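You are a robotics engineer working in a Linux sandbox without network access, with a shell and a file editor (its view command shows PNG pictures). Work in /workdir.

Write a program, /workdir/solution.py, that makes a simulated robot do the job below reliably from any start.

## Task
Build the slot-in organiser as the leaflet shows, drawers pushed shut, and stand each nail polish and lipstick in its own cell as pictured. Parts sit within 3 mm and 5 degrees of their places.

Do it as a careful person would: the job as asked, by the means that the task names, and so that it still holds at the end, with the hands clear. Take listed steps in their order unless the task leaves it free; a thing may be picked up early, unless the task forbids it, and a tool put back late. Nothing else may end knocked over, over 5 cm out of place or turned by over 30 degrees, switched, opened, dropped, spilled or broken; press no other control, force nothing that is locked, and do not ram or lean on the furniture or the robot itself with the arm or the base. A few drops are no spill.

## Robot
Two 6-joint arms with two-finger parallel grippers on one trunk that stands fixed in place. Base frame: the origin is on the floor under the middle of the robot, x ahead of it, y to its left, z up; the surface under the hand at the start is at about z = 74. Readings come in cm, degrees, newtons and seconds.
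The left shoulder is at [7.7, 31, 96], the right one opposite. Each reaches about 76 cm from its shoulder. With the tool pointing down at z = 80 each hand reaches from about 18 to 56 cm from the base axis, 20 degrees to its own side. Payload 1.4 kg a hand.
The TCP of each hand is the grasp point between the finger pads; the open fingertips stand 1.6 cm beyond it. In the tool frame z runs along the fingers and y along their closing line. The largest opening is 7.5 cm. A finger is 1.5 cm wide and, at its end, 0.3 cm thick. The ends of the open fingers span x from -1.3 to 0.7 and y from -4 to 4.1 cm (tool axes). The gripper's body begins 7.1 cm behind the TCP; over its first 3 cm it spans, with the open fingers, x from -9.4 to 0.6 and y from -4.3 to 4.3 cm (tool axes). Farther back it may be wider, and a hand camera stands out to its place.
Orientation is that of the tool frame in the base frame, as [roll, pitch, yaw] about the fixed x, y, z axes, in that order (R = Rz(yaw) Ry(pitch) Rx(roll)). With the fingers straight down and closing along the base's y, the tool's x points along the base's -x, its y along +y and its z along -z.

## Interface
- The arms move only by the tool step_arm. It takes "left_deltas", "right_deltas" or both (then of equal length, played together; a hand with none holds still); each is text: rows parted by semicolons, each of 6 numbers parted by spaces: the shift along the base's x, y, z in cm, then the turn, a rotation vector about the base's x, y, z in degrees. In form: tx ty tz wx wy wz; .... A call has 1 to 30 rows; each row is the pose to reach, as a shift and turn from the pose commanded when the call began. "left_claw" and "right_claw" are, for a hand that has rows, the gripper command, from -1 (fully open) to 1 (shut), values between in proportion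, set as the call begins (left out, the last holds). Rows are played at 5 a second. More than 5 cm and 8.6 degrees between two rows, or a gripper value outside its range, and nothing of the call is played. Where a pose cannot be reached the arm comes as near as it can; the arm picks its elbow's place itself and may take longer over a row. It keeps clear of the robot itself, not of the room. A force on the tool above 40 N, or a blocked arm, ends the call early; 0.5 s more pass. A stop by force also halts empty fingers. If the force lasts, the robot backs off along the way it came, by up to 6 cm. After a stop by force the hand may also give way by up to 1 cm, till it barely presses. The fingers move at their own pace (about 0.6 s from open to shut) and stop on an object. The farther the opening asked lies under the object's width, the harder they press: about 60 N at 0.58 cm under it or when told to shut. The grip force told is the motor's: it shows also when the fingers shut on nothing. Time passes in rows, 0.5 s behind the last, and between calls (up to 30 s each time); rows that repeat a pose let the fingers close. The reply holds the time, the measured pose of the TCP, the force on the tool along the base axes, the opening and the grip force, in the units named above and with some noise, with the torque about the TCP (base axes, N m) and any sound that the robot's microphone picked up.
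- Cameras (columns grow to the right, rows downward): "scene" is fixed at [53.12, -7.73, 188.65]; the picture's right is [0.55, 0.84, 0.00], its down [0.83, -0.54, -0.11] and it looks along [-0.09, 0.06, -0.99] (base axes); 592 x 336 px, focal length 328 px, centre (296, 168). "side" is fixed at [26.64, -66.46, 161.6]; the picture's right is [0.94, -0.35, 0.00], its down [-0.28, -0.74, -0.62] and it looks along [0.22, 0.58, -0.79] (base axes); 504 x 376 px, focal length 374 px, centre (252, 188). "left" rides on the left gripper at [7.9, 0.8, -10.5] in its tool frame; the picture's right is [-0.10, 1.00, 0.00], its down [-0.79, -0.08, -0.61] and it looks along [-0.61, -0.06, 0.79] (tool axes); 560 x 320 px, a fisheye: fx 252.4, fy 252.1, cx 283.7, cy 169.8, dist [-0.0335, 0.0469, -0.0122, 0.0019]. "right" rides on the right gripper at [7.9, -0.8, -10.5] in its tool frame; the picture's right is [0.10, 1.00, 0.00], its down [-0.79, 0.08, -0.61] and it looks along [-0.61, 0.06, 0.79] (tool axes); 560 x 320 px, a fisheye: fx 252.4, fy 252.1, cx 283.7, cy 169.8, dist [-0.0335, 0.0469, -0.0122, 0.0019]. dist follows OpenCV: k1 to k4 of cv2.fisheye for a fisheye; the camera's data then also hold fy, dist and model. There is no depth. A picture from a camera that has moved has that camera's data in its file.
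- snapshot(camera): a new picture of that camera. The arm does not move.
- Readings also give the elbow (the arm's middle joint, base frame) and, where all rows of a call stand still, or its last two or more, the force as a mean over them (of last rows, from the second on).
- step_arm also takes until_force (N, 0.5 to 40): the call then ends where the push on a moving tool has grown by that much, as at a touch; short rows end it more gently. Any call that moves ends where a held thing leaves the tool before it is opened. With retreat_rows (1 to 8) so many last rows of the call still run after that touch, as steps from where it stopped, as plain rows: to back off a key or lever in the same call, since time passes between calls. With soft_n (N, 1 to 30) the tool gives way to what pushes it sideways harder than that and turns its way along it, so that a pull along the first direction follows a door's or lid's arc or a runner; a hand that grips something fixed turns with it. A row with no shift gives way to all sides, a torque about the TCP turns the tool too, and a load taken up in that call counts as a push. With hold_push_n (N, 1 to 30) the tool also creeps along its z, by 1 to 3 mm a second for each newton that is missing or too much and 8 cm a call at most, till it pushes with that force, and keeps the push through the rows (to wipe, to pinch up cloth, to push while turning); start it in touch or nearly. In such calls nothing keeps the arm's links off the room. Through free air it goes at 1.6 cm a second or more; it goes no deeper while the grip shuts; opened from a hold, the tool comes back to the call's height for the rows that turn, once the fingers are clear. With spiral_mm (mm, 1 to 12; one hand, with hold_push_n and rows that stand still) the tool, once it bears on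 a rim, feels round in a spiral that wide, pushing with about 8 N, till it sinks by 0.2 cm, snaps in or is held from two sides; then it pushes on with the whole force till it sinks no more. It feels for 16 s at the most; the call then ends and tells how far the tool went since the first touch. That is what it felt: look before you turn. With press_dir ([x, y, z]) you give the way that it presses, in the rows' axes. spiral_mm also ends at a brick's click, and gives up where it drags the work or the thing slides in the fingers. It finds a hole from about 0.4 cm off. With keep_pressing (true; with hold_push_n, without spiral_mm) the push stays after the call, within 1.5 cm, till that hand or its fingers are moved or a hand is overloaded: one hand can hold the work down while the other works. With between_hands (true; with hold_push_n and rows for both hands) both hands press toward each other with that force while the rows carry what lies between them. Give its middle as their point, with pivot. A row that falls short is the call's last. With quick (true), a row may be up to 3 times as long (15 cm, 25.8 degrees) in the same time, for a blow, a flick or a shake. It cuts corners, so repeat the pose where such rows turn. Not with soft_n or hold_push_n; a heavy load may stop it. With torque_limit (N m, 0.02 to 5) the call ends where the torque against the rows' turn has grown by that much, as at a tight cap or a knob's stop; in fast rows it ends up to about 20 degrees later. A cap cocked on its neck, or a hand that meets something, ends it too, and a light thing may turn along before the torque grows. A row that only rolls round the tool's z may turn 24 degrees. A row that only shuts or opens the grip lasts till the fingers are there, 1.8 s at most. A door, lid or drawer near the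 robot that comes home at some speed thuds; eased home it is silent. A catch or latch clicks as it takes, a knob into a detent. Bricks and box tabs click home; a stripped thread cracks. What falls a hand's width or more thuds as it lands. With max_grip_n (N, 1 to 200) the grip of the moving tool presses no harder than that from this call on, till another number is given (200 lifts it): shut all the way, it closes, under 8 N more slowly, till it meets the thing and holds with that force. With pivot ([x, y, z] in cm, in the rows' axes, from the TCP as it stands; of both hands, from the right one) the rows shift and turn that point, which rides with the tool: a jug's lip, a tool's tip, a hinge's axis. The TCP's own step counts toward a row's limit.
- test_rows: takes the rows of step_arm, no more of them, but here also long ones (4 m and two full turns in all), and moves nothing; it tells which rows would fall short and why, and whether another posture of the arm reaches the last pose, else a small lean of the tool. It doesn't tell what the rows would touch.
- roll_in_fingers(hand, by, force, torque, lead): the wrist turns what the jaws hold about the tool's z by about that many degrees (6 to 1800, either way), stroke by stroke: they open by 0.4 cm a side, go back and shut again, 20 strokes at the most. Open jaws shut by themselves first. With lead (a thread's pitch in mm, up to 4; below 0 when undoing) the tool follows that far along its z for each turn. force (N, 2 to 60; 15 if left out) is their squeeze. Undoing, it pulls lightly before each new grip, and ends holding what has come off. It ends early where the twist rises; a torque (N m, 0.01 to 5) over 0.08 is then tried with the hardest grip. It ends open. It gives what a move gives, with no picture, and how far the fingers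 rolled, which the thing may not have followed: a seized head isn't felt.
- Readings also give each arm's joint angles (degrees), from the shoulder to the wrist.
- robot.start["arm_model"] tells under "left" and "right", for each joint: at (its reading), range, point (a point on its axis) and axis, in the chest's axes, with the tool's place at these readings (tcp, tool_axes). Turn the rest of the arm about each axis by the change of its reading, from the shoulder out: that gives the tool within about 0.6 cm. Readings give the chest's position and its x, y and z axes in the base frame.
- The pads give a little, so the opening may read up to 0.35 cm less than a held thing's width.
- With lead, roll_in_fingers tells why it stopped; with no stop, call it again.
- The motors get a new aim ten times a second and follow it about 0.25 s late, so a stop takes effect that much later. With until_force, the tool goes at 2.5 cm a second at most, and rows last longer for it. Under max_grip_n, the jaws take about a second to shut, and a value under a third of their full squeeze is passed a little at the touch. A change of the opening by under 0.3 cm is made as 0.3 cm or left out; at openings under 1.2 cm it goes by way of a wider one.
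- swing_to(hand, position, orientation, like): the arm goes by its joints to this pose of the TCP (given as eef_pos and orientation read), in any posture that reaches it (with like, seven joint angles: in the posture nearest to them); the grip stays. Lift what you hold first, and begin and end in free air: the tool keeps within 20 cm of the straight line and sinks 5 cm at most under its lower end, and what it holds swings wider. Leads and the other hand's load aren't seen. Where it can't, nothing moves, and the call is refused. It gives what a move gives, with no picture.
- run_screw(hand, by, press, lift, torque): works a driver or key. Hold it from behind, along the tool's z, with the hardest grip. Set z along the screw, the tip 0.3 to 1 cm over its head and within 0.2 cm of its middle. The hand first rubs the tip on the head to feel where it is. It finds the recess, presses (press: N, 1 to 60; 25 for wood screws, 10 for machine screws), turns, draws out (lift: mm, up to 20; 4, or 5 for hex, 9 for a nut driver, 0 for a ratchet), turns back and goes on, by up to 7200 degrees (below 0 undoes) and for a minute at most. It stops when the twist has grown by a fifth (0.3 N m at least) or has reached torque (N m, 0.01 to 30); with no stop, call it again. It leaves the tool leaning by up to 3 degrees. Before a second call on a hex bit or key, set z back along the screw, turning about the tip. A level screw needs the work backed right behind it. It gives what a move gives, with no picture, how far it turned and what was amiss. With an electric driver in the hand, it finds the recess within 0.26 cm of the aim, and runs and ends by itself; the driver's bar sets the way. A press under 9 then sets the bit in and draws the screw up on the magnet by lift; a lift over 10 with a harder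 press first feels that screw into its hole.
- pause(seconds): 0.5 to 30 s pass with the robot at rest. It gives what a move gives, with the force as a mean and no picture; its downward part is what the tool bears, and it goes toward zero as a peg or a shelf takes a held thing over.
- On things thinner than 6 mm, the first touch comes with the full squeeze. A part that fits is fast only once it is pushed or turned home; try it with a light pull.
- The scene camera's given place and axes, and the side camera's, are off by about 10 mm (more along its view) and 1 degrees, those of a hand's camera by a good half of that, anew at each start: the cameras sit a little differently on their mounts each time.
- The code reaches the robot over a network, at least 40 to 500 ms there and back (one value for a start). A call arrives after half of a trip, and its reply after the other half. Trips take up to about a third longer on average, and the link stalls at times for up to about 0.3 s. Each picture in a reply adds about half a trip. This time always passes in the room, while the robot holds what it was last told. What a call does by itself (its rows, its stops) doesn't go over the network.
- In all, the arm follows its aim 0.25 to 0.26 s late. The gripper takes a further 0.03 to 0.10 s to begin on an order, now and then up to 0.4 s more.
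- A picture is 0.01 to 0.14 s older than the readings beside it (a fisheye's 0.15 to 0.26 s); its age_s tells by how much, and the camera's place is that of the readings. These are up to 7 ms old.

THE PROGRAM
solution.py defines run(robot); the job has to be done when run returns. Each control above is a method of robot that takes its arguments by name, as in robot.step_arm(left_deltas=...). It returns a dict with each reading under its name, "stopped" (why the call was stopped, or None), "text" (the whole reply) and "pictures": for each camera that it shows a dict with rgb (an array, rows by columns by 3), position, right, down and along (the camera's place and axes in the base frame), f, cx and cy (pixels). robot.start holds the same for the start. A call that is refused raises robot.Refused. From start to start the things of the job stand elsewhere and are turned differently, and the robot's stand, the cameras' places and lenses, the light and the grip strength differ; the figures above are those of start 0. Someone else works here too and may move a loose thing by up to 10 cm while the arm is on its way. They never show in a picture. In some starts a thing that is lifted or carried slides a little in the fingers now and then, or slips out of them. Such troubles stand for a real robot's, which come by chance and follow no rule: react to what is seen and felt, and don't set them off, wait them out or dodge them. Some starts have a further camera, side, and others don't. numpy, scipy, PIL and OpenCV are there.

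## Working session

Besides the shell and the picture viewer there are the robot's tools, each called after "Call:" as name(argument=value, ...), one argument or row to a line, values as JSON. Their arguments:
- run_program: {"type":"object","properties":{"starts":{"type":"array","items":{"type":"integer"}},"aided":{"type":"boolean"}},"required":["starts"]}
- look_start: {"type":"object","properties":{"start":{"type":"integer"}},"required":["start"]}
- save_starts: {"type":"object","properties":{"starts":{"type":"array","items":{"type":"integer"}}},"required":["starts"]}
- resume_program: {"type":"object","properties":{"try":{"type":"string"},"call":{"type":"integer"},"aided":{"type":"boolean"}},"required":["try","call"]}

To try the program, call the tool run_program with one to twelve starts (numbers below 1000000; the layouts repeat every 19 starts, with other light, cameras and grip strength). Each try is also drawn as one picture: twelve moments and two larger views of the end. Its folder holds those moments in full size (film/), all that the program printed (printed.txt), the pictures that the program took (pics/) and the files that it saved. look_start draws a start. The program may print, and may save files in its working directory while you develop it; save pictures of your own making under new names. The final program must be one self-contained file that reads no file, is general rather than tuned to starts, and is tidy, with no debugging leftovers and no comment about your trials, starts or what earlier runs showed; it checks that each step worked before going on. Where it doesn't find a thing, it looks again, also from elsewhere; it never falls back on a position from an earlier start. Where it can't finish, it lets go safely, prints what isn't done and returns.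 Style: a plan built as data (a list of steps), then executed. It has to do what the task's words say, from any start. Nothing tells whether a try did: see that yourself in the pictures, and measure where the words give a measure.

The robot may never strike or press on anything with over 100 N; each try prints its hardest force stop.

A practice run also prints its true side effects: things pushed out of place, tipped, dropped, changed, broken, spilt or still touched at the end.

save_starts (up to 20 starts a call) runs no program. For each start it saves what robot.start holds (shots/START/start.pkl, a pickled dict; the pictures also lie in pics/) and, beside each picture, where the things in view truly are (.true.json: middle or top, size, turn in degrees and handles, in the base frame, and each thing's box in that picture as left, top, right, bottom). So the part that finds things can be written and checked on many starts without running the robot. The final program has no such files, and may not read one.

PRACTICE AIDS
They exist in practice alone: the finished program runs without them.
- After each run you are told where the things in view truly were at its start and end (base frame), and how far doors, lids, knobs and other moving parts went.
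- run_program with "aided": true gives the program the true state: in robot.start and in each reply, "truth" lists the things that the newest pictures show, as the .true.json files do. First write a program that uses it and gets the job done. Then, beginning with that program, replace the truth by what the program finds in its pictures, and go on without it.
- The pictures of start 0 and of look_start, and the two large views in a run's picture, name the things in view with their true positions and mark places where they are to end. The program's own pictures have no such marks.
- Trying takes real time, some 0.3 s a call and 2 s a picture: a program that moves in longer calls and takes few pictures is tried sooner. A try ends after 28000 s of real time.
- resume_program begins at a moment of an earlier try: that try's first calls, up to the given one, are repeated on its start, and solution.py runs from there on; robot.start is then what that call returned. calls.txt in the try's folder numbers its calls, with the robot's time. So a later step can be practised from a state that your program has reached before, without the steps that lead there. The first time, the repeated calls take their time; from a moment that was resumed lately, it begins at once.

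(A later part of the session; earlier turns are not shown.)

```bash
cd /workdir && cat src/75_survey* && cat src/82_handling*
```

```text
# ----------------------------------------------------------------------------------------------
# Finding the things
# ----------------------------------------------------------------------------------------------

FOUND = 1.0


class Missing(Failed):
    """A thing that a search of the whole table did not show."""


def resting_on(thing, turned):
    """The pose of a thing that is turned and rests on the ground, with its middle over the origin."""
    return pose(-np.r_[apply(turned, thing.middle)[:2], apply(turned, corners(thing.shape.hull))[:, 2].min()]) @ turned


def top_points(thing):
    points = apply(thing.T, corners(thing.shape.hull) * (1.02, 1.02, 1.05))
    return points[np.argsort(points[:, 2])[4:]]


def searching(world, picture, T, but=()):
    """A search in which the things already known are accounted for."""
    search = Search(world, picture, T)
    for thing in world.known() + world.fixtures:
        if thing.shape not in (TRAY, RACK) and not any(thing is other or thing.rides_on(other) for other in but):
            search.claim(thing)
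    return search


def pick_out(search, thing, least=FOUND, **where):
    """Looks for a thing in a picture, and takes over its pose if it shows well enough."""
    merit, T = search.find(thing, **where) or (0, None)
    if merit > least:
        thing.put(None, T, FALLEN if thing.upset else ROUGH)
        search.claim(thing)
    return merit > least


def alike(thing, T):
    """The poses at which a thing has much the same outline as at T."""
    if thing.shape is DRAWER:
        return [T @ about((0, 0.79, 0), angle * UP) for angle in range(0, 360, 90)]
    if thing.name in POLISHES:
        return [T]
    axes = np.eye(3) if thing.shape is SIDE else [UP] if thing.shape in (BASE, DECK, RACK) else [(1, 0, 0)] * thing.upset
    return [T] + [T @ about(thing.middle, 180 * np.array(axis)) for axis in axes]


def decisive(marks, lead=np.inf):
    """Whether the marks of how a thing may face leave one way only, or give one way such a lead."""
    second, first = np.sort(marks)[-2:]
    return second < 0.08 < first or second < -0.08 < first or first - second > lead


def read_scene(world):
    """Finds the table, the trays, what else stands there and the parts in the fixed camera's picture."""
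    picture = world.picture("scene", balance=True)
    search, rack, tray = Search(world, picture, picture.T), world["rack"], world["tray"]
    cells = search.table()
    world.top, world.left.wall = ConvexHull(cells).equations, float(cells[:, 1].max())
    world.right.wall = world.left.wall - TABLE_LENGTH
    if not (pick_out(search, rack, 0.6) and pick_out(search, tray, 0.6)):
        raise Failed("the trays are not to be seen")
    if len(search.share("wood", rack)) > len(search.share("wood", tray)):
        rack.at, tray.at = tray.at, rack.at
    if np.sum(search.share("white", rack)[:, 1]) < 0:
        rack.at = rack.at @ turn(z=180)
    for name, (_, x, y) in RAILS.items():
        world[name].put(rack, shift(x, y, TRAY_FLOOR), RAILED)
    world.fixtures = search.fixtures()
    search = searching(world, picture, picture.T, but=[world[name] for name in RAILS])
    pick_out(search, world["deck"], near=tray.centre, within=20)
    for thing in world.things.values():
        if thing.at is None:
            pick_out(search, thing)


def inspect(world, thing, height=52):
    """Looks at a thing whose place is roughly known with a hand's camera, and finds where and which way round it
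    stands. Gives the search in that picture, or None if the thing does not show there."""
    far, before = 22 + 0.4 * np.ptp(thing.shape.hull, axis=0).max(), thing.at
    arm = look_from(world, [arm for arm in world.arms if not arm.holds], top_points(thing), far=far, height=height,
                    across=thing.T[:3, 1] if thing.shape is DECK else None)
    picture = world.hand_picture(arm, balance=True)
    riders = [other for other in world.known() if other.rides_on(thing)]
    search = Search(world, picture, arm.T @ arm.mount)
    for other in world.known():
        if other is not thing and other.shape is thing.shape:
            search.claim(other)
    figure = Thing(thing.name, BUILT) if world["deck"].on is thing else thing
    found, sights = search.find(figure, near=thing.centre, within=14), []
    for T in [before] + [min(alike(thing, T), key=lambda each: apart(each, before)[1]) for T in (found or ())[1:]]:
        thing.put(None, T, ROUGH)
        sight = sighting(world, {arm: picture}, [thing] + riders)
        sights.append((sight.merit(), T, sight))
    _, T, sight = max(sights, key=lambda each: each[0])
    thing.put(None, T, ROUGH)
    if thing.shape in (BASE, DECK, DRAWER) and not riders:
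        search, poses = searching(world, picture, sight.views[arm].T, but=[thing]), alike(thing, sight.nodes[thing].T)
        marks = np.array([search.facing(thing, T) for T in poses])
        if not decisive(marks):
            thing.put(None, before, ROUGH)
            return None
        sight.nodes[thing].T = poses[np.argmax(marks)]
        thing.put(None, sight.nodes[thing].T, ROUGH)
    earlier = min(alike(thing, before), key=lambda each: apart(each, thing.at)[1])
    if (np.array(apart(earlier, thing.at)) < (5, 10)).all():
        thing.put(None, earlier, ROUGH / (1, 1, 1, 1, 1, 4))
    if not sight.settle().settle().adopt().sure(thing):
        thing.put(None, before, ROUGH)
        return None
    return searching(world, picture, arm.T @ arm.mount)


def search_from(world, thing, points, **wishes):
    """A search for a thing in the picture of a free hand that looks at points, and is placed by what else it sees."""
    arm = look_from(world, [arm for arm in world.arms if not arm.holds], points, **wishes)
    picture, gone = world.hand_picture(arm), {each: each.at for each in world.known() if each is thing or each.rides_on(thing)}
    for each in gone:
        each.at = None
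    sighting(world, {arm: picture}, world.near(points.mean(0), 9, 30)).adopt()
    for each, at in gone.items():
        each.at = at
    return searching(world, picture, arm.T @ arm.mount, but=[thing])


def examine(world, thing):
    """Finds how an upset thing lies near where it is taken to be, from pictures taken from several sides; the fewer
    there are, the better it has to show in them. Tells whether it shows there."""
    views, across = [], None
    for height, enough, lead in ((72, np.inf, 2), (45, 1.95, 2), (45, 1.5, 1.2), (60, 1.3, 0.8), (30, FOUND, 0.4)):
        views.append(search_from(world, thing, top_points(thing), far=26 if views else 32, height=height, across=across))
        across = rot(70 * UP) @ (thing.centre - views[-1].T[:3, 3])
        hunt = Hunt(thing, views[-3:], thing.centre, 25)
        merit, T = hunt.best(thing.T)
        if merit < FOUND:
            if len(views) > 1:
                return False
            continue
        poses = [hunt.judged(U)[1] for U in alike(thing, T)]
        marks = np.array([sum(view.facing(thing, U) for view in views) for U in poses])
        thing.put(None, poses[np.argmax(marks)], ALOFT / 2.5)
        if merit + hunt.merits(T[None])[0] > enough and (thing.name in POLISHES or decisive(marks, lead)):
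            if tilt_of(thing.T) < 5 and thing.T[2, 3] < world.floor(thing.centre) + 0.4 and thing.name not in RAILS:
                thing.upset = False
                thing.put(None, flat(*thing.T[:2, 3], world.floor(thing.centre), yaw_of(thing.T)), ROUGH / 2)
            return True
    return False


def searches(world, thing):
    """Searches for a thing: in the fixed camera's picture, then with the hands all over the table."""
    for arm in world.arms:
        if not arm.holds:
            rest(world, arm)
    picture = world.picture("scene")
    yield searching(world, picture, pose(world.scene_shift) @ picture.T, but=[thing])
    spots = np.array([(x, y, TABLE + 2) for x in (36, 56) for y in range(-60, 61, 20)])
    for point in sorted(spots, key=lambda each: 0 if thing.at is None else np.linalg.norm(each - thing.centre)):
        try:
            yield search_from(world, thing, point + corners(box(-8, 8, -8, 8, 0, 0)), far=32, height=60)
        except NoWay:
            continue


def locate(world, thing):
    """Finds a loose thing: near where it is taken to be, or else anywhere. Gives the search that showed it."""
    def close_look(*heights):
        if thing.upset:
            return examine(world, thing)
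        return next(filter(None, (inspect(world, thing, height) for height in heights)), None)

    found = thing.at is not None and close_look(52, 35, 70)
    likeliest = thing.at
    for search in () if found else searches(world, thing):
        found = pick_out(search, thing) and close_look(52, 35)
        if found:
            break
    if not found:
        thing.at = likeliest
        raise Missing(f"the {thing.name} is nowhere to be seen")
    return found


def survey(world):
    """Sets up the cameras and finds every part."""
    for arm in world.arms:
        if not world.calibrate(arm, [(arm.lens, arm.opening)]):
            world.calibrate(arm, [(world.picture(arm.name), arm.opening)])
        world.move(arm, by_joints(arm, [arm.T, arm.links(REST)[0]]), 3.0, 7.0)
    read_scene(world)
    seen, shifts = [], []
    for thing in map(world.things.get, ["rack", "deck", "base"] + DRAWERS):
        before = None if thing in seen or thing.at is None else thing.centre
        search = locate(world, thing)
        seen.append(thing)
        if before is not None:
            shifts.append((thing.centre - before + world.scene_shift) * (1, 1, 0))
        change, world.scene_shift = np.median(shifts, 0) - world.scene_shift, np.median(shifts, 0)
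        world.top[:, 2] -= world.top[:, :2] @ change[:2]
        for arm in world.arms:
            arm.wall += change[1]
        for other in world.known() + world.fixtures:
            if other not in seen and other.on is None:
                other.at = pose(change) @ other.at
        for other in world.things.values():
            if other.at is None and pick_out(search, other):
                seen.append(other)
    for thing in world.things.values():
        if thing.at is None:
            locate(world, thing)
    world.rack_home = world["rack"].T


# ----------------------------------------------------------------------------------------------
# Taking, dragging and setting down
# ----------------------------------------------------------------------------------------------

LIFTED = [[shift(z=2), np.eye(4)]]


class Lost(Failed):
    """A thing is not where it was taken to be."""

    def __init__(self, thing):
        super().__init__(f"the {thing.name} is not where it was")
        self.thing = thing


def company(world, *things):
    """These things, what carries them, and their neighbours."""
    group = list(things) + world.near(things[-1].centre, 7)
    for thing in group:
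        if isinstance(thing.on, Thing):
            group.append(thing.on)
    return list(dict.fromkeys(group))


def behold(world, arms, *things):
    """Looks at things and their neighbours; the things have to show."""
    sight = world.look(arms, company(world, *things)).adopt()
    for thing in reversed(things):
        if not sight.sure(thing, pieces=8):
            raise Lost(thing)
    return sight


def hover(world, arm, thing, at, then):
    """Brings a hand to a pose given in a thing's axes, by sight, as long as it can go on from there to another."""
    for _ in range(3):
        if arm.slack(thing.T @ np.array([at, then])).min() < 0:
            raise NoWay(f"the {thing.name} is just out of reach")
        world.glide(arm, [thing.T @ at])
        behold(world, [arm], thing)
        if apart(arm.T, thing.T @ at)[0] < 0.6:
            break


def check_knob(world, view, drawer):
    """Makes sure that a drawer's knob is on the side that is taken for its front."""
    search, poses = searching(world, view.what, view.T, but=[drawer]), alike(drawer, drawer.T)
    marks = [search.facing(drawer, T) for T in poses]
    if marks[0] < -0.08 < max(marks):
        drawer.at = poses[np.argmax(marks)]
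        raise Failed(f"the {drawer.name} faces another way")


def reach_for(world, arm, thing, ways, grip, up=UP, press=0.0, shut=0.0):
    """Brings the open fingers round a thing from one of its sides, to a grip, both given in its axes; presses them down
    with so many newtons and shuts them. Gives the hand's pose before they shut. The grip counts as missed till then.
    They go deeper round a flat part that the other hand offers, as its edge looks nearer than it is."""
    top = (corners(thing.shape.hull) @ up).max()
    if thing.shape is RACK:
        top = TRAY_FLOOR + (3 if world["middle divider"].on is thing else RAIL)
    closing = unit(grip[:3, 1] - up * (grip[:3, 1] @ up))
    back = unit(closing * (grip[:3, 2] @ closing) - grip[:3, 2])
    depth = (top - apply(grip, TIP * UP) @ up + 0.5) / (back @ up) + 0.3
    thing.missed.append(grip)
    make_room(world, arm, [thing.T @ grip])
    approach(world, arm, shift(z=1.5) @ thing.T @ pose((depth + 2.5) * back) @ grip)
    thing.unsettle(STANDING)
    sight = behold(world, [arm], thing)
    if thing.shape is DRAWER and thing.on is None:
        check_knob(world, sight.views[arm], thing)
    world.grip(arm, ways.opening)
    depths = np.array([0.4, 0.9, 1.2]) * (thing.held and ways.width < 1)
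    for aside, deeper, short in zip((0, 0.2, -0.2), depths, (0.45, 0.55, 0.65)):
        hover(world, arm, thing, pose(depth * back + aside * closing) @ grip, grip)
        poses = [thing.T @ pose(far * back + aside * closing) @ grip for far in (depth - 0.6, -deeper)]
        above = thing.T[:3, :3] @ up
        world.move(arm, poses, 0.6, push=-press * above, spot=TIP * UP)
        before = arm.T
        if (arm.read - arm.aim)[:3, 3] @ above < short:
            world.grip(arm, shut)
            if -min(0.45, ways.width * 0.6) < arm.opening - ways.width < 0.35 + 0.8 * abs(grip[:3, 1] @ up):
                thing.missed.pop()
                return before
            world.grip(arm, ways.opening)
        world.move(arm, [pose(thing.T[:3, :3] @ back * depth) @ arm.T])
        thing.unsettle(STANDING)
        thing.spread = np.maximum(thing.spread, LEANING * (thing.on is world["rack"]))
    raise Failed(f"the fingers did not shut on the {thing.name}")


def seize(world, thing, hold):
    """Shuts a hand on a thing, which it then holds."""
    arm, ways = hold.arm, hold.ways
    grip, at = hold.take @ ways.taken[hold.index, hold.slant], ways.spots[hold.index]
    press = 1.5 * (thing.upset and ways is not GRASPS[thing.shape])
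    before = reach_for(world, arm, thing, ways, grip, (hold.take @ at)[:3, 2], press)
    miss = offset(thing.T @ grip, before) * (1, 0, 1, 0, 1, 0)
    thing.put(arm, inv(ways.held[hold.index] @ step(miss)), IN_HAND, at, ways)
    arm.holds = thing


def righted(world, arm):
    """A hand's pose at which the part that it holds leans no more than its rails allow, as far as there is room."""
    thing = arm.holds
    upright, most = flat(*thing.T[:3, 3], yaw_of(thing.T)), 1 - 4 / max(4, tilt_of(thing.T))
    poses = np.array([blend(thing.T, upright, share) for share in np.linspace(0, most, 7)]) @ inv(thing.at)
    room = world.room(poses, hand_balls(thing.ways.width))
    free = (arm.slack(shift(z=1.8) @ poses) > 0) & (room > min(0.8, room[0] - 0.1))
    return poses[np.cumprod(free[1:]).sum()]


def pick(world, thing, hold):
    """Takes a thing and draws it clear of what it stood on or in. One that sticks is left there."""
    arm, seated, stood = hold.arm, thing.rides_on(world["base"]), (thing.on, thing.at, thing.spread)
    seize(world, thing, hold)
    start = righted(world, arm) if stood[0] is world["rack"] else arm.T
    if seated:
        withdraw(world, arm)
    else:
        world.move(arm, [start, pose(0.9 * ((start @ thing.at @ thing.pivot)[:3, 2] + UP)) @ start], 0.5, 2.5)
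    if (arm.aim - arm.read)[2, 3] > 0.7:
        world.move(arm, [start], 0.5)
        let_go(world, arm, *stood)
        thing.missed.append(hold.take @ hold.ways.taken[hold.index, hold.slant])
        raise Failed(f"the {thing.name} sticks")


def slipped(arm):
    """Whether what a hand is taken to hold has left its fingers."""
    return arm.holds is not None and arm.opening < arm.holds.ways.width * 0.4


def seat_of(world, thing):
    parent, at = PLACES[thing.name]
    return world[parent].T @ at


def way_out(thing):
    return np.array([0, -1.0, 0]) if thing.shape is DRAWER else UP


def withdraw(world, arm):
    """Draws a held part straight out of its place, to where its strokes begin."""
    thing, seat = arm.holds, seat_of(world, arm.holds)
    back = np.abs(way_out(thing)) * (variants(thing.shape)[0][0].at - inv(seat) @ thing.T)[:3, 3]
    world.move(arm, [pose(seat[:3, :3] @ back) @ arm.T], 0.5)


def let_go(world, arm, on, at, spread):
    """Opens the fingers round what they hold, which now rests at a pose on something, and draws them back."""
    thing, ways, arm.holds = arm.holds, arm.holds.ways, None
    thing.put(on, at, spread)
    world.grip(arm, ways.width + 1.2)
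    world.move(arm, [drawn_back(arm.T)], 0.8)


def drawn_back(T):
    return shift(z=0.7) @ T @ shift(z=-3.3)


def parking_spots(world, thing, but=()):
    """The best free places for a part on the table or on the tray, to the left and to the right, with their costs. The spot
    at which it is held faces up."""
    stance = resting_on(thing, pose(R=thing.pivot[:3, :3].T))
    outline = apply(stance, corners(thing.shape.hull))[:, :2]
    margin = 0.9 if tilt_of(stance) < 1 else 3.0
    low, high = outline.min(0) - margin, outline.max(0) + margin
    radius = min(2.5, (high - low).min() / 2)
    marks = [np.linspace(a + radius, b - radius, math.ceil((b - a - 2 * radius) / 4 - 1e-6) + 1) for a, b in zip(low, high)]
    feet = np.array([(x, y, 1, radius) for x, y in itertools.product(*marks)])
    yaws = [0] if isinstance(thing.shape, Round) and tilt_of(stance) < 1 else range(0, 360, 30)
    spots = np.array([flat(x, y, z, yaw) for x in range(26, 66, 2) for y in range(-70, 70, 2)
                      for z in [world.floor((x, y, TABLE))] for yaw in yaws])
    balls, tray = np.vstack([moved(T, feet) for T in spots]), world["tray"]
    gaps = [gaps_to_boxes(balls, other.T, other.shape.hull[None]) for other in world.known() + world.fixtures
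            if other not in (thing, tray, *but) and not other.held]
    kept = world.kept_free[world.kept_free[:, 2] - world.kept_free[:, 3] < TABLE + 9.5]
    gaps += [cKDTree(kept[kept[:, 3].round() == size, :2]).query(balls[:, :2])[0] - radius - max(1, size - 1)
             for size in np.unique(kept[:, 3].round())] + [world.on_table(balls) - 3.5]
    inside = (tray.shape.hull[1, :2] - np.abs(apply(inv(tray.T), balls[:, :3])[:, :2])).min(1)
    gaps += [4 * (np.where(balls[:, 2] > TABLE + 1.25, inside, -inside) - radius)]
    gap = np.min(gaps, 0).reshape(len(spots), -1).min(1)
    spots, gap = spots[gap > 0.3], gap[gap > 0.3]
    costs = 6 / gap + 0.04 * np.linalg.norm(spots[:, :3, 3] - thing.centre, axis=1)
    order = np.argsort(costs)
    best = np.concatenate([order[(spots[order, 1, 3] > 0) == left][:750] for left in (True, False)])
    return spots[best] @ stance, costs[best]


def onward(world, thing, spots):
    """The costs of carrying a part on from each of some places to where it belongs."""
    ways, goal = GRASPS[thing.shape], world.site @ place_on_base(thing.name)
    costs = [giving(arm, ways, spots, LIFTED).min(1) + giving(arm, ways, goal, stations(thing.shape)).min(0) + ways.costs
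             for arm in world.arms]
    return np.minimum(np.min(costs, (0, 2)), 12 + 0.2 * np.linalg.norm(spots[:, :3, 3] - goal[:3, 3], axis=1))


def berths(world, thing, but=()):
    """A few free places that a part can be carried to, and from there on to where it belongs; the best first."""
    ways, (spots, costs) = thing.ways, parking_spots(world, thing, but)
    costs += onward(world, thing, spots)
    if thing.held:
        poses = spots[:, None] @ ways.turns @ inv(thing.at)
        now = crowding(world, strain(thing.on, poses, 2), shift(z=0.35) @ poses, ways.width + 1.2, [thing])
        spots, costs = spots @ ways.turns[now.argmin(1)], costs + now.min(1)
    else:
        costs += np.min([giving(arm, ways, spots, LIFTED).min(1) + taking(arm, ways, thing.T).min((0, 2)) + ways.costs
                         for arm in world.arms], (0, 2))
    return spots[np.argsort(costs)[:min(16, np.isfinite(costs).sum())]]


def park(world, thing):
    """Sets a part down at a free place. Where there is none for a drawer, bottles make room for the next attempt."""
    if awkward(world, thing):
        take_up(world, thing)
    for T in berths(world, thing):
        hold = None if thing.held else choose(world, thing, T, LIFTED)
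        if hold:
            pick(world, thing, hold)
        if thing.held:
            return set_down(world, thing.on, T @ hold.give if hold else T)
    if thing.shape is DRAWER:
        for T in berths(world, thing, [other for other in world.small() if other.shape is not DRAWER])[:1]:
            clear(world, moved(T, thing.balls + (0, 0, 0, 1.5)), but=[world[name] for name in DRAWERS])
    raise NoWay(f"no free place for the {thing.name}")


def set_down(world, arm, T):
    thing = arm.holds
    approach(world, arm, shift(z=2) @ T @ inv(thing.at))
    world.look([arm], company(world, thing)).adopt()
    world.move(arm, [shift(z=0.4) @ T @ inv(thing.at)], 0.6)
    world.move(arm, [T @ inv(thing.at)], 0.15, push=-1.5 * UP)
    world.relax(arm)
    thing.upset = tilt_of(T) > 1
    let_go(world, arm, None, levelled(thing.T, T, thing.middle), ROUGH / 2)
    behold(world, [arm], thing)


def in_the_way(world, balls, margin=1.0):
    return [thing for thing in world.small() if gaps_to_boxes(balls, thing.T, thing.shape.hull[None]).min() < margin]


def clear(world, balls, but=()):
    """Parks the bottles and drawers that stand among some balls."""
    kept, world.kept_free = world.kept_free, np.vstack([world.kept_free, balls])
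    try:
        for thing in in_the_way(world, balls):
            if thing not in but:
                park(world, thing)
    finally:
        world.kept_free = kept


def glide_path(start, goal, via=None, long_way=False):
    """Poses on the table from one to another: straight, or by a point at which all the turning is done."""
    angle = wrap(yaw_of(goal) - yaw_of(start))
    angle -= long_way * math.copysign(360, angle)
    marks = [np.r_[start[:2, 3], 0], np.r_[goal[:2, 3], angle]]
    if via is not None:
        marks[1:1] = [np.r_[via, 0], np.r_[via, angle]]
    rows = [marks[0]]
    for a, b in zip(marks, marks[1:]):
        rows += list(np.linspace(a, b, math.ceil(np.linalg.norm((b - a) / (2.5, 2.5, 12))) + 1)[1:])
    return np.array([flat(x, y, TABLE, yaw_of(start) + yaw) for x, y, yaw in rows])


def drags(world, thing, path, crowded):
    """The cheapest series of grips that drag a thing along a path: their cost, and for each the arm, the grip and
    the poses."""
    ways, but = GRASPS[thing.shape], [thing, world["middle divider"]] + world.small()
    grips = ways.taken.reshape(-1, 4, 4)
    fixed = (ways.costs[:, None] + ways.slant_costs).ravel() + shyness(thing, grips)
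    riders = [other for other in world.known() if other.on is thing and other not in but]
    if riders:
        others = set(world.known() + world.fixtures) - set(riders)
        fixed = crowding(world, fixed, shift(z=0.9) @ thing.T @ grips, ways.opening, others)
    poses, but = path[:, None] @ grips, but + riders
    costs = np.array([strain(arm, poses, 1.5) + fixed for arm in world.arms])
    if crowded:
        costs[costs > np.sort(costs, axis=2)[:, :, 150:151]] = np.inf
        costs = np.array([crowding(world, each, shift(z=0.9) @ poses, ways.opening, but) for each in costs])
    plans = {len(path) - 1: (0.0, [])}
    for first in reversed(range(len(path) - 1)):
        worst, plans[first] = np.maximum.accumulate(costs[:, first:], axis=1), (np.inf, [])
        for last in range(first + 1, len(path)):
            side, k = np.unravel_index(np.argmin(worst[:, last - first]), worst[:, 0].shape)
            cost = 3 + worst[side, last - first, k] + plans[last][0]
            if cost < plans[first][0]:
                plans[first] = (cost, [(world.arms[side], grips[k], path[first:last + 1])] + plans[last][1])
    return plans[0]


def drag(world, thing, arm, grip, path, pull):
    """Pinches a lip or a rail of a thing and slides it along a path, pulling with so many newtons."""
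    riders = [other for other in world.small() if world.floor(other.centre) > TABLE and thing.shape is RACK
              and (np.abs(apply(inv(thing.T), other.centre)[:2]) < thing.shape.hull[1, :2]).all()]
    swept = [moved(T, thing.balls) for T in path[1:]]
    hand = np.vstack([moved(T @ grip @ shift(z=-back), hand_balls(OPEN / 2)) for T in path for back in (0, 3)])
    first = len(hand) // len(path)
    clear(world, np.vstack(swept + [hand]), but=set(riders) - set(in_the_way(world, hand[:first], 0.5)))
    riders = [other for other in riders if other.T[2, 3] > TABLE + 0.25]
    press, shut = (3.5, GRASPS[RACK].width - 0.22) if thing.shape is RACK else (1.0, 0.0)
    reach_for(world, arm, thing, thing.ways, grip, UP, press, shut)
    before, held = thing.T, inv(arm.T) @ thing.T
    way = pull * unit(path[-1][:3, 3] - path[0][:3, 3])
    try:
        world.move(arm, [T @ inv(held) for T in path[1:]], 0.9, 3.5, push=way - press * UP, spot=TIP * UP)
    finally:
        now = arm.T @ held
        thing.put(None, flat(*now[:2, 3], TABLE, yaw_of(now)), ROUGH / 2)
        for other in riders:
            other.put(None, thing.T @ inv(before) @ other.T, ROUGH / 2)
        world.relax(arm)
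        world.grip(arm, thing.ways.opening)
        world.move(arm, [arm.within_reach(shift(z=1.5) @ arm.T @ shift(z=-4))])
    behold(world, [arm], thing)
```

```bash
cd /workdir && cat src/85_steps* && ls runs/060_start176 | head -30 && ls -d runs/060_*
```

```text
# ----------------------------------------------------------------------------------------------
# The steps of the job
# ----------------------------------------------------------------------------------------------

# Room for the organiser, and in front of it for the drawers to go in.
WORK_ROOM = np.array([(x, y, 2, 3.0) for x in np.linspace(-10, 10, 7) for y in np.linspace(-15, 5, 7)])
RUN_IN = np.array([(x, y, 3, 1.5) for x in np.linspace(-7, 7, 8) for y in np.linspace(-14.3, -7, 5)])

# Ways to set the shut fingertips before a drawer's knob, and their costs.
AT_KNOB, KNOB_COSTS = map(np.array, zip(*[
    (grasp(shift(0, -5.2, 2.0), yaw, lean, -slant if yaw else slant), (lean / 18) ** 2 + (max(0, 22 - slant) / 5) ** 2)
    for yaw, lean, slant in itertools.product((0, 180), range(-30, 31, 10), (10, 16, 22, 28, 34))]))

# How far the lower corners of a part may be seen from their places, along x and y and upward, and a bottle from its own.
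LEEWAY = {**{shape: (0.35, 0.4, 0.3) for shape in (BACK, SIDE, DECK, LONG, SHORT)}, DRAWER: (0.6, 1, 0.6)}
OFF_CENTRE = 0.23


def carrying(world, racks, sites, course_of, margin):
    """The cost of carrying the remaining parts to their places, for each place of the rack and of the organiser."""
    costs = np.zeros((len(racks), len(sites)))
    for name in ["deck", *RAILS, *DRAWERS]:
        thing, by_arm = world[name], []
        if thing.rides_on(world["base"]):
            continue
        starts = racks @ thing.at if thing.on is world["rack"] else thing.T[None]
        for arm in world.arms:
            take = taking(arm, thing.ways, starts, margin).min((1, 3)) + thing.ways.costs
            give = giving(arm, thing.ways, sites @ place_on_base(name), course_of(thing.shape), margin).min(1)
            by_arm.append(((np.minimum(take, 10) if name in DRAWERS or thing.upset else take)[:, None] + give).min(-1))
        costs += np.minimum(*by_arm) / 2
        if name in DRAWERS:
            tips = (sites @ place_on_base(name) @ shift(y=-4.7))[:, None] @ AT_KNOB
            costs += np.min([strain(arm, tips, margin=margin) + KNOB_COSTS for arm in world.arms], (0, 2)) / 2
    return costs


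def free_sites(world, racks):
    """Places for the organiser beside the trays, with their costs; a base without a free groove stays where it is."""
    base = world["base"]
    if world["right side"].on is base:
        return base.T[None], np.zeros(1)
    sites = np.array([base.T] + [flat(x, y, TABLE, yaw) for x in np.arange(33, 52, 1.5) for y in range(-28, 13, 2)
                                 for yaw in range(-135, -44, 15)])
    rim = np.array([(x, y, 0.5, 0.1) for x in np.linspace(-10.7, 10.7, 7) for y in np.linspace(-5.8, 5.8, 4)])
    points = np.array([moved(T, rim) for T in sites])
    blocks = [(T, RACK.hull) for T in racks[[1, -1]]]
    blocks += [(other.T, other.shape.hull) for other in world.trays() + world.fixtures]
    gap = np.min([gaps_to_boxes(points.reshape(-1, 4), T, hull[None]).reshape(len(sites), -1).min(1) for T, hull in blocks], 0)
    free = (gap > 1.5) & (world.on_table(points).min(1) > 1.5) & (sites[:, 0, 1] > 0.6)
    costs = 4 / gap[free] + [0.7 * len(in_the_way(world, moved(T, WORK_ROOM))) for T in sites[free]]
    return sites[free], costs + sum(3 * ramp(np.linalg.norm(sites[free] - T, axis=(1, 2)), 7, 0) for T in world.shunned)


def choose_site(world):
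    """Decides where the organiser is to stand and how far the rack is to be drawn near, so that every part can be
    carried straight to its place."""
    rack = world["rack"]
    racks = np.array([rack.T] + [world.rack_home @ shift(y=-pull) for pull in np.arange(0, 18, 1.5)])
    racks = racks[world.on_table(racks[:, :3, 3]) > 6]
    pulls = np.array([apart(rack.T, T)[0] for T in racks])
    sites, costs = free_sites(world, racks)
    costs = costs + np.where(pulls > 0.1, 2 + 0.2 * pulls, 0)[:, None]
    for margin in (AMPLE, (AMPLE + SPARE) / 2, SPARE)[min(2, len(world.shunned) // 2):]:
        best = np.argsort((costs + carrying(world, racks, sites, stations, margin)).min(0))[:40]
        total = costs[:, best] + carrying(world, racks, sites[best], courses, margin)
        if np.isfinite(total).any():
            near, site = np.unravel_index(np.argmin(total), total.shape)
            world.site, world.rack_near = sites[best[site]], racks[near]
            swept = [moved(T, rack.balls) for T in racks[:max(near, 1) + 1]]
            world.kept_free = np.vstack([moved(world.site, WORK_ROOM)] + swept)
            return
    raise Failed("there is no place for the organiser that the hands can reach")


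def path_cost(world, thing, path):
    """A rough cost of dragging a thing along a path. It should keep within the table's edge, where it would catch."""
    swept = np.vstack([moved(T, thing.balls) for T in path])
    overhang = max(0.0, 2.0 - world.on_table(swept).min())
    return drags(world, thing, path, False)[0] + 0.1 * len(path) + 0.7 * len(in_the_way(world, swept)) + 4 * overhang


def slide(world, thing, goal, pull, within, vias=(None,)):
    """Drags a thing over the table till it is within so many cm and degrees of a goal."""
    fixed = [thing] + world.small() + [other for other in world.known() if other.on is thing]
    fixed += world.fixtures * (thing.shape is RACK)
    for _ in range(5):
        if (np.array(apart(thing.T, goal)) < within).all():
            return
        paths = [glide_path(thing.T, goal, via, long_way) for via in vias for long_way in (False, True)[:len(vias)]]
        rooms = [world.room(shift(z=0.2) @ path, thing.balls + (0, 0, 0.5, 0), fixed) for path in paths]
        paths = [path for path, room in zip(paths, rooms) if room.min() > min(0.6, room[0] - 0.2, room[-1] - 0.2)]
        paths.sort(key=functools.partial(path_cost, world, thing))
        plans = (drags(world, thing, path, True) for path in paths[:6])
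        plan = next((plan for cost, plan in plans if np.isfinite(cost)), None)
        if not plan:
            raise NoWay(f"the {thing.name} cannot be dragged to its place")
        drag(world, thing, *plan[0], pull)
    raise Failed(f"the {thing.name} does not follow the hand")


def set_base(world, base):
    """Drags the base to the site, and clears the room round it. If there is no way to, another site is chosen."""
    x, y = world.site[:2, 3]
    vias = [None, base.T[:2, 3]] + [(x + dx, y + dy) for dx in (0, 3, 7) for dy in (-5, 0, 5)]
    try:
        slide(world, base, world.site, 2.0, (1.3, 5), vias)
        world.site = base.T
        clear(world, moved(base.T, WORK_ROOM))
    except NoWay:
        world.shunned.append(world.site)
        choose_site(world)
        raise


def draw_near(world, rack):
    slide(world, rack, world.rack_near, 5.5, (1.3, 6))


def make_way(world, rack):
    """Pushes the rack back as far as it takes to get its dividers out of the drawers' way."""
    balls, parts = moved(world["base"].T, RUN_IN), [thing for thing in world.known() if thing.on is rack]
    places = [blend(rack.T, world.rack_home, share) for share in np.linspace(0, 1, 11)]
    gaps = [min(gaps_to_boxes(balls, T @ part.at, part.shape.hull[None]).min() for part in parts) for T in places]
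    if gaps[0] < 1.5:
        slide(world, rack, places[np.argmax(np.minimum(gaps, 3.0))], 5.5, (1.3, 6))


def put_back(world, rack):
    far = apart(rack.T, world.rack_home)[0]
    if far > 3:
        slide(world, rack, blend(world.rack_home, rack.T, 1.5 / far), 5.5, (1.5, 10))


def rearrange(world):
    choose_site(world)
    set_base(world, world["base"])
    draw_near(world, world["rack"])


def take(world, thing):
    """Takes a thing, if it can in a grasp that also serves at its place, or else moves what hinders that. A base that has
    left its site is brought back first, while that can be done."""
    if thing.shape in (BACK, SIDE) and apart(world["base"].T, world.site)[0] > 3:
        return rearrange(world)
    carry = functools.partial(choose, world, thing, seat_of(world, thing), courses(thing.shape))
    hold = carry() or thing not in world.small() and carry(margin=BARELY)
    if hold:
        return pick(world, thing, hold)
    if awkward(world, thing):
        return take_up(world, thing)
    hold = carry(but=world.small())
    if hold:
        there = moved(seat_of(world, thing) @ hold.give @ hold.ways.held[hold.index], hand_balls(hold.ways.opening))
        clear(world, np.vstack([hand_at(thing.T, hold), there]), but=[thing])
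    elif thing in world.small():
        park(world, thing)
    else:
        rearrange(world)


def stroke_choices(world, thing):
    """The lists of strokes, with the turn of a held part, that the arm can play; those with the most room first."""
    ways, seat, choices = thing.ways, seat_of(world, thing), []
    for strokes, turned in itertools.product(variants(thing.shape), ways.turns if ways is GRASPS[thing.shape] else ()):
        poses = np.array([seat @ stroke.at @ turned @ inv(thing.at) for stroke in strokes])
        cost = crowding(world, 3 * strain(thing.on, poses, margin=BARELY), poses, ways.width + 1.2, [thing]).max()
        lever = np.linalg.norm(apply(turned, thing.pivot[:3, 3])[:2] - np.array(strokes[2].spot)[:2])
        choices.append((cost + 0.05 * lever, strokes, turned))
    choices = sorted((choice for choice in choices if np.isfinite(choice[0])), key=lambda choice: choice[0])
    return [choice[1:] for choice in choices if np.allclose(choice[2], choices[0][2])]


def dangling(thing):
    """Whether a held part has slid so far that only its very edge is between the fingers."""
    top = (corners(thing.shape.hull) @ thing.pivot[:3, 2]).max()
    return isinstance(thing.shape, Solid) and top - apply(inv(thing.at), TIP * UP) @ thing.pivot[:3, 2] < 0.5


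def fetch(world, thing):
    """Gets a thing into a grasp that serves at its place. Gives the strokes and the turn to try there."""
    for _ in range(9):
        choices = thing.held and not dangling(thing) and stroke_choices(world, thing)
        if choices:
            thing.attempts += 1
            strokes, turned = choices[(thing.attempts - 1) % len(choices)]
            stubborn = thing.attempts > 4 and isinstance(thing.shape, Solid)
            return list(map(livelier, strokes)) if stubborn else strokes, turned
        if not thing.held:
            take(world, thing)
        elif thing.name in RAILS or thing.ways is not GRASPS[thing.shape]:
            hand_over(world, thing)
        else:
            park(world, thing)
    raise Failed(f"the {thing.name} cannot be carried to its place")


def work_in(world, arm, seat, turned, stroke):
    """Plays one stroke."""
    thing, shake, push = arm.holds, np.array(stroke.shake, float), np.array(stroke.push, float)
    to_tool = turned @ inv(thing.at)
    start = inv(seat) @ arm.true(arm.aim) @ inv(to_tool)
    rows = np.arange(1, stroke.rows + 1)
    lead = stroke.rows if not shake.any() else max(4, stroke.rows // 2)
    swings = shake * np.sin(2 * math.pi * rows[:, None] / (11, 9, 5, 5, 6, 12)) * ramp(stroke.rows - rows, 0, 2)[:, None]
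    poses = [blend(start, stroke.at, min(1, row / lead)) @ about(stroke.spot, swing[3:]) @ pose(swing[:3])
             for row, swing in zip(rows, swings)]
    nudges = min(0.8, 0.5 * np.linalg.norm(push)) * unit(np.diff(swings[:, :3], axis=0, prepend=0).round(3))
    world.play(arm, [arm.reading(seat @ T @ to_tool) for T in poses], seat[:3, :3] @ push,
               apply(inv(to_tool), stroke.spot), rest=1, nudges=nudges @ seat[:3, :3].T)
    spot = apply(inv(seat) @ thing.T @ inv(turned), stroke.spot)
    lag, leeway = apply(stroke.at, stroke.spot) - spot, 1.0 + np.linalg.norm(arm.sent[:3, 3] - arm.aim[:3, 3] - arm.trim)
    if spot[2] > stroke.under or np.linalg.norm(lag) > leeway or (lag * np.sign(push)).max() > 0.9:
        raise Failed(f"the {thing.name} did not slip in")


def broadside(world, thing):
    """The direction from which a flat part shows best in its place."""
    return seat_of(world, thing)[:3, 1] if thing.name in RAILS else None


def watch(world, arm, thing, spare):
    """Brings the other hand's camera to bear on the held part and its place, if there is room for it."""
    other, across = world.other(arm), broadside(world, thing)
    points = np.vstack([top_points(thing), apply(seat_of(world, thing), corners(thing.shape.hull)[1::2] + 0.1 * UP)])
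    height = (30, 40, 40, 55)[thing.attempts % 4]
    try:
        return [arm, look_from(world, [other], points, height=height, across=across, spare=spare)]
    except NoWay:
        return [arm]


def misfit(thing, T):
    """How far a part is from a pose, in units of its leeway. A bottle gets more of it with each attempt."""
    if isinstance(thing.shape, Round):
        x, y, z = apply(inv(T), thing.centre) - thing.middle
        return max(math.hypot(x, y) / (OFF_CENTRE + 0.07 * max(0, thing.attempts - 2)), z / 0.6)
    feet = corners(thing.shape.hull)[::2]
    miss = apply(inv(T) @ thing.T, feet) - feet
    return (np.c_[np.abs(miss[:, :2]), miss[:, 2]] / LEEWAY[thing.shape]).max()


def confirm(world, eyes, thing):
    """Makes sure that a part which was let go sits in its place; looks again from elsewhere before it tells
    otherwise."""
    base, parent, at, trouble = world["base"], thing.on, thing.unchecked, Lost(thing)
    for height in [None] * bool(eyes) + [55, 35]:
        if height:
            eyes = [look_from(world, world.arms, top_points(thing), height=height, across=broadside(world, thing))]
        base.spread = np.maximum(base.spread, STANDING)
        thing.spread = STANDING if isinstance(thing.shape, Round) else LET_GO
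        if world.look(eyes, company(world, thing, parent)).adopt().sure(thing, 10):
            trouble = Failed(f"the {thing.name} does not sit in its place") if misfit(thing, parent.T @ at) > 1 else None
            if not trouble:
                break
    thing.unchecked = None
    if trouble:
        raise trouble
    thing.put(parent, thing.at if isinstance(thing.shape, Round) else at, SEATED)


def line_up(world, eyes, thing, at):
    """Brings a held part to a pose over its place, by sight."""
    for _ in range(3):
        if dangling(thing):
            raise Failed(f"the {thing.name} has slid in the fingers")
        world.glide(thing.on, [seat_of(world, thing) @ at @ inv(thing.at)], 0.6, 2)
        behold(world, eyes, thing, world[PLACES[thing.name][0]])
        miss = offset(seat_of(world, thing) @ at, thing.T)
        if np.linalg.norm(miss[:3] * (1, 1, 0.6)) < 0.25 and np.linalg.norm(miss[3:]) < 1.5:
            break


def centre_bottle(world, eyes, thing, turned, strokes):
    """Looks at a held bottle that stands on the floor of its cell, and sets it down anew till it is in the middle."""
    arm, bias = thing.on, np.zeros(3)
    for count in range(5):
        for stroke in strokes if count else ():
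            work_in(world, arm, seat_of(world, thing) @ pose(bias), turned, stroke)
        world.relax(arm)
        felt = offset(seat_of(world, thing), thing.T)[:3]
        thing.at, thing.spread = inv(arm.T) @ shift(z=-felt[2]) @ thing.T, ON_FLOOR
        if not world.look(eyes, company(world, thing, world["deck"])).adopt().sure(world["deck"]):
            raise Lost(world["deck"])
        if np.linalg.norm(apply(inv(seat_of(world, thing)), thing.centre)[:2]) < 0.11 + 0.025 * count:
            return
        bias -= 0.7 * felt * (1, 1, 0)


def resting_at(thing, parent, at):
    """The pose on another part at which a part will rest that is let go near a pose on it."""
    now = inv(parent.T) @ thing.T
    return levelled(now, at, np.zeros(3)) if isinstance(thing.shape, Round) else now


def fit_in(world, thing):
    """Fetches a part, works it into its place and lets go of it there."""
    parent, base = world[PLACES[thing.name][0]], world["base"]
    if thing.unchecked is not None:
        return confirm(world, [], thing)
    if thing.at is None:
        locate(world, thing)
    strokes, turned = fetch(world, thing)
    arm = thing.on
    first, last = (seat_of(world, thing) @ strokes[k].at @ turned @ inv(thing.at) for k in (0, -1))
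    make_room(world, arm, [first, last])
    approach(world, arm, shift(z=0.4 + way_out(thing)[2] + 3 * (thing.attempts > 1)) @ first)
    eyes, at = watch(world, arm, thing, [first, last, drawn_back(last)]), PLACES[thing.name][1] @ strokes[-1].at @ turned
    base.spread = np.maximum(base.spread, STANDING)
    behold(world, eyes, thing, parent)
    line_up(world, eyes, thing, strokes[0].at @ turned)
    try:
        for stroke in strokes[1:]:
            work_in(world, arm, seat_of(world, thing), turned, stroke)
        base.spread = np.maximum(base.spread, STANDING)
        if isinstance(thing.shape, Round):
            centre_bottle(world, eyes, thing, turned, strokes[1:])
        elif not world.look(eyes, company(world, thing, parent)).adopt().sure(parent):
            raise Lost(parent)
        if misfit(thing, parent.T @ at) > 1:
            raise Failed(f"the {thing.name} did not go home")
    except Failed:
        if not slipped(arm):
            thing.spread = IN_HAND
            world.relax(arm)
            withdraw(world, arm)
        raise
    left_at = resting_at(thing, parent, at)
    if arm.push.any():
        world.relax(arm, kept=0.25)
    thing.unchecked = at
    let_go(world, arm, parent, left_at, LET_GO)
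    confirm(world, eyes, thing)


def stand_back(world):
    for arm in world.arms:
        rest(world, arm)


def way_to_push(world, drawer):
    """The hand that pushes a drawer shut, and its pose in the drawer's axes."""
    poses = np.array([drawer.T @ shift(y=-1.5), seat_of(world, drawer)])[:, None] @ AT_KNOB
    for margin in (SPARE, BARELY):
        costs = np.array([crowding(world, strain(arm, poses, 3, margin), poses, 0.0, [drawer]).max(0) + KNOB_COSTS
                          + [np.dot(apart(arm.T, T), (0.03, 0.01)) for T in poses[0]] for arm in world.arms])
        if np.isfinite(costs).any():
            side, index = np.unravel_index(np.argmin(costs), costs.shape)
            return world.arms[side], AT_KNOB[index]
    raise Failed(f"the knob of the {drawer.name} is out of reach")


def push_shut(world, drawer):
    """Pushes a drawer home by its knob, with the tips of the shut fingers."""
    base, (arm, tips) = world["base"], way_to_push(world, drawer)
    make_room(world, arm, [drawer.T @ shift(y=-2.5) @ tips, seat_of(world, drawer) @ tips])
    approach(world, arm, drawer.T @ shift(0, -2.5, 4) @ tips)
    base.spread, drawer.spread = np.maximum(base.spread, STANDING), RUNNING
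    behold(world, [arm], base)
    world.grip(arm, 0)
    for push in (0.5, 1.2, 2.0):
        world.glide(arm, [drawer.T @ shift(y=-1.2) @ tips])
        world.look([arm], company(world, base, drawer)).adopt()
        seat = seat_of(world, drawer)
        world.move(arm, [seat @ shift(y=0.15) @ tips], 0.3, rest=4, push=push * seat[:3, 1], spot=TIP * UP)
        drawer.at, base.spread = PLACES[drawer.name][1], np.maximum(base.spread, STANDING)
        try:
            behold(world, [arm], base)
        finally:
            gap = max(0.0, -offset(seat_of(world, drawer), arm.T @ inv(tips))[1])
            world.move(arm, [seat @ shift(0, -2.5 - gap, 1) @ tips], 0.6)
        drawer.put(base, PLACES[drawer.name][1] @ shift(y=-gap), SEATED)
        if gap < 0.15:
            return rest(world, arm)
    raise Failed(f"the {drawer.name} does not shut")
L0006.jpg
L0006w.jpg
L0008.jpg
L0010.jpg
L0012.jpg
L0014.jpg
L0016.jpg
L0019.jpg
L0026.jpg
L0029.jpg
L0031.jpg
L0039.jpg
L0042.jpg
L0045.jpg
L0052.jpg
L0054.jpg
L0056.jpg
L0060.jpg
L0067.jpg
L0069.jpg
L0072.jpg
L0080.jpg
L0083.jpg
L0091.jpg
L0096.jpg
L0098.jpg
L0101.jpg
L0108.jpg
L0111.jpg
L0122.jpg
runs/060_start176
runs/060_start177
runs/060_start178
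runs/060_start180
runs/060_start181
runs/060_start182
runs/060_start183
runs/060_start184
runs/060_start186
runs/060_start189
runs/060_start196
runs/060_start208
```

```bash
cd /workdir && grep -n -i "purple" runs/060_start176/dev.txt | head -40; cat runs/060_start176/printed.txt | tail -30
```

```text
16:  find purple lipstick 1.09 [72.1 38.0 74.0] yaw 0 tilt 0
804:## 24 fit_in purple lipstick 0
805:FAILED no free place for the purple lipstick
807:## 24 fit_in purple lipstick 1
811:FAILED no free place for the purple lipstick
813:## 24 fit_in purple lipstick 2
817:FAILED no free place for the purple lipstick
819:## 24 fit_in purple lipstick 3
826:FAILED no free place for the purple lipstick
828:## 24 fit_in purple lipstick 4
829:FAILED no free place for the purple lipstick
831:## 24 fit_in purple lipstick 5
832:FAILED no free place for the purple lipstick
834:## 24 fit_in purple lipstick 6
835:FAILED no free place for the purple lipstick
837:## 24 fit_in purple lipstick 7
838:FAILED no free place for the purple lipstick
840:## 24 fit_in purple lipstick 8
841:FAILED no free place for the purple lipstick
844:FAILED no free place for the purple lipstick
883:## 24 fit_in purple lipstick 0
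884:FAILED no free place for the purple lipstick
886:## 24 fit_in purple lipstick 1
889:FAILED no free place for the purple lipstick
891:## 24 fit_in purple lipstick 2
894:FAILED no free place for the purple lipstick
896:## 24 fit_in purple lipstick 3
901:FAILED no free place for the purple lipstick
903:## 24 fit_in purple lipstick 4
904:FAILED no free place for the purple lipstick
906:## 24 fit_in purple lipstick 5
907:FAILED no free place for the purple lipstick
909:## 24 fit_in purple lipstick 6
910:FAILED no free place for the purple lipstick
912:## 24 fit_in purple lipstick 7
913:FAILED no free place for the purple lipstick
915:## 24 fit_in purple lipstick 8
916:FAILED no free place for the purple lipstick
919:FAILED no free place for the purple lipstick
F 24 c619 no free place for the purple lipstick
F 24 c621 no free place for the purple lipstick
F 24 c623 no free place for the purple lipstick
F 24 c628 no free place for the purple lipstick
F 24 c628 no free place for the purple lipstick
F 24 c628 no free place for the purple lipstick
F 24 c628 no free place for the purple lipstick
F 24 c628 no free place for the purple lipstick
GAVE UP 24 no free place for the purple lipstick
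F 25 c628 no free place for the purple lipstick
F 24 c659 no free place for the purple lipstick
F 24 c661 no free place for the purple lipstick
F 24 c663 no free place for the purple lipstick
F 24 c667 no free place for the purple lipstick
F 24 c667 no free place for the purple lipstick
F 24 c667 no free place for the purple lipstick
F 24 c667 no free place for the purple lipstick
F 24 c667 no free place for the purple lipstick
GAVE UP 24 no free place for the purple lipstick
F 26 c667 no free place for the purple lipstick
done to 99
```

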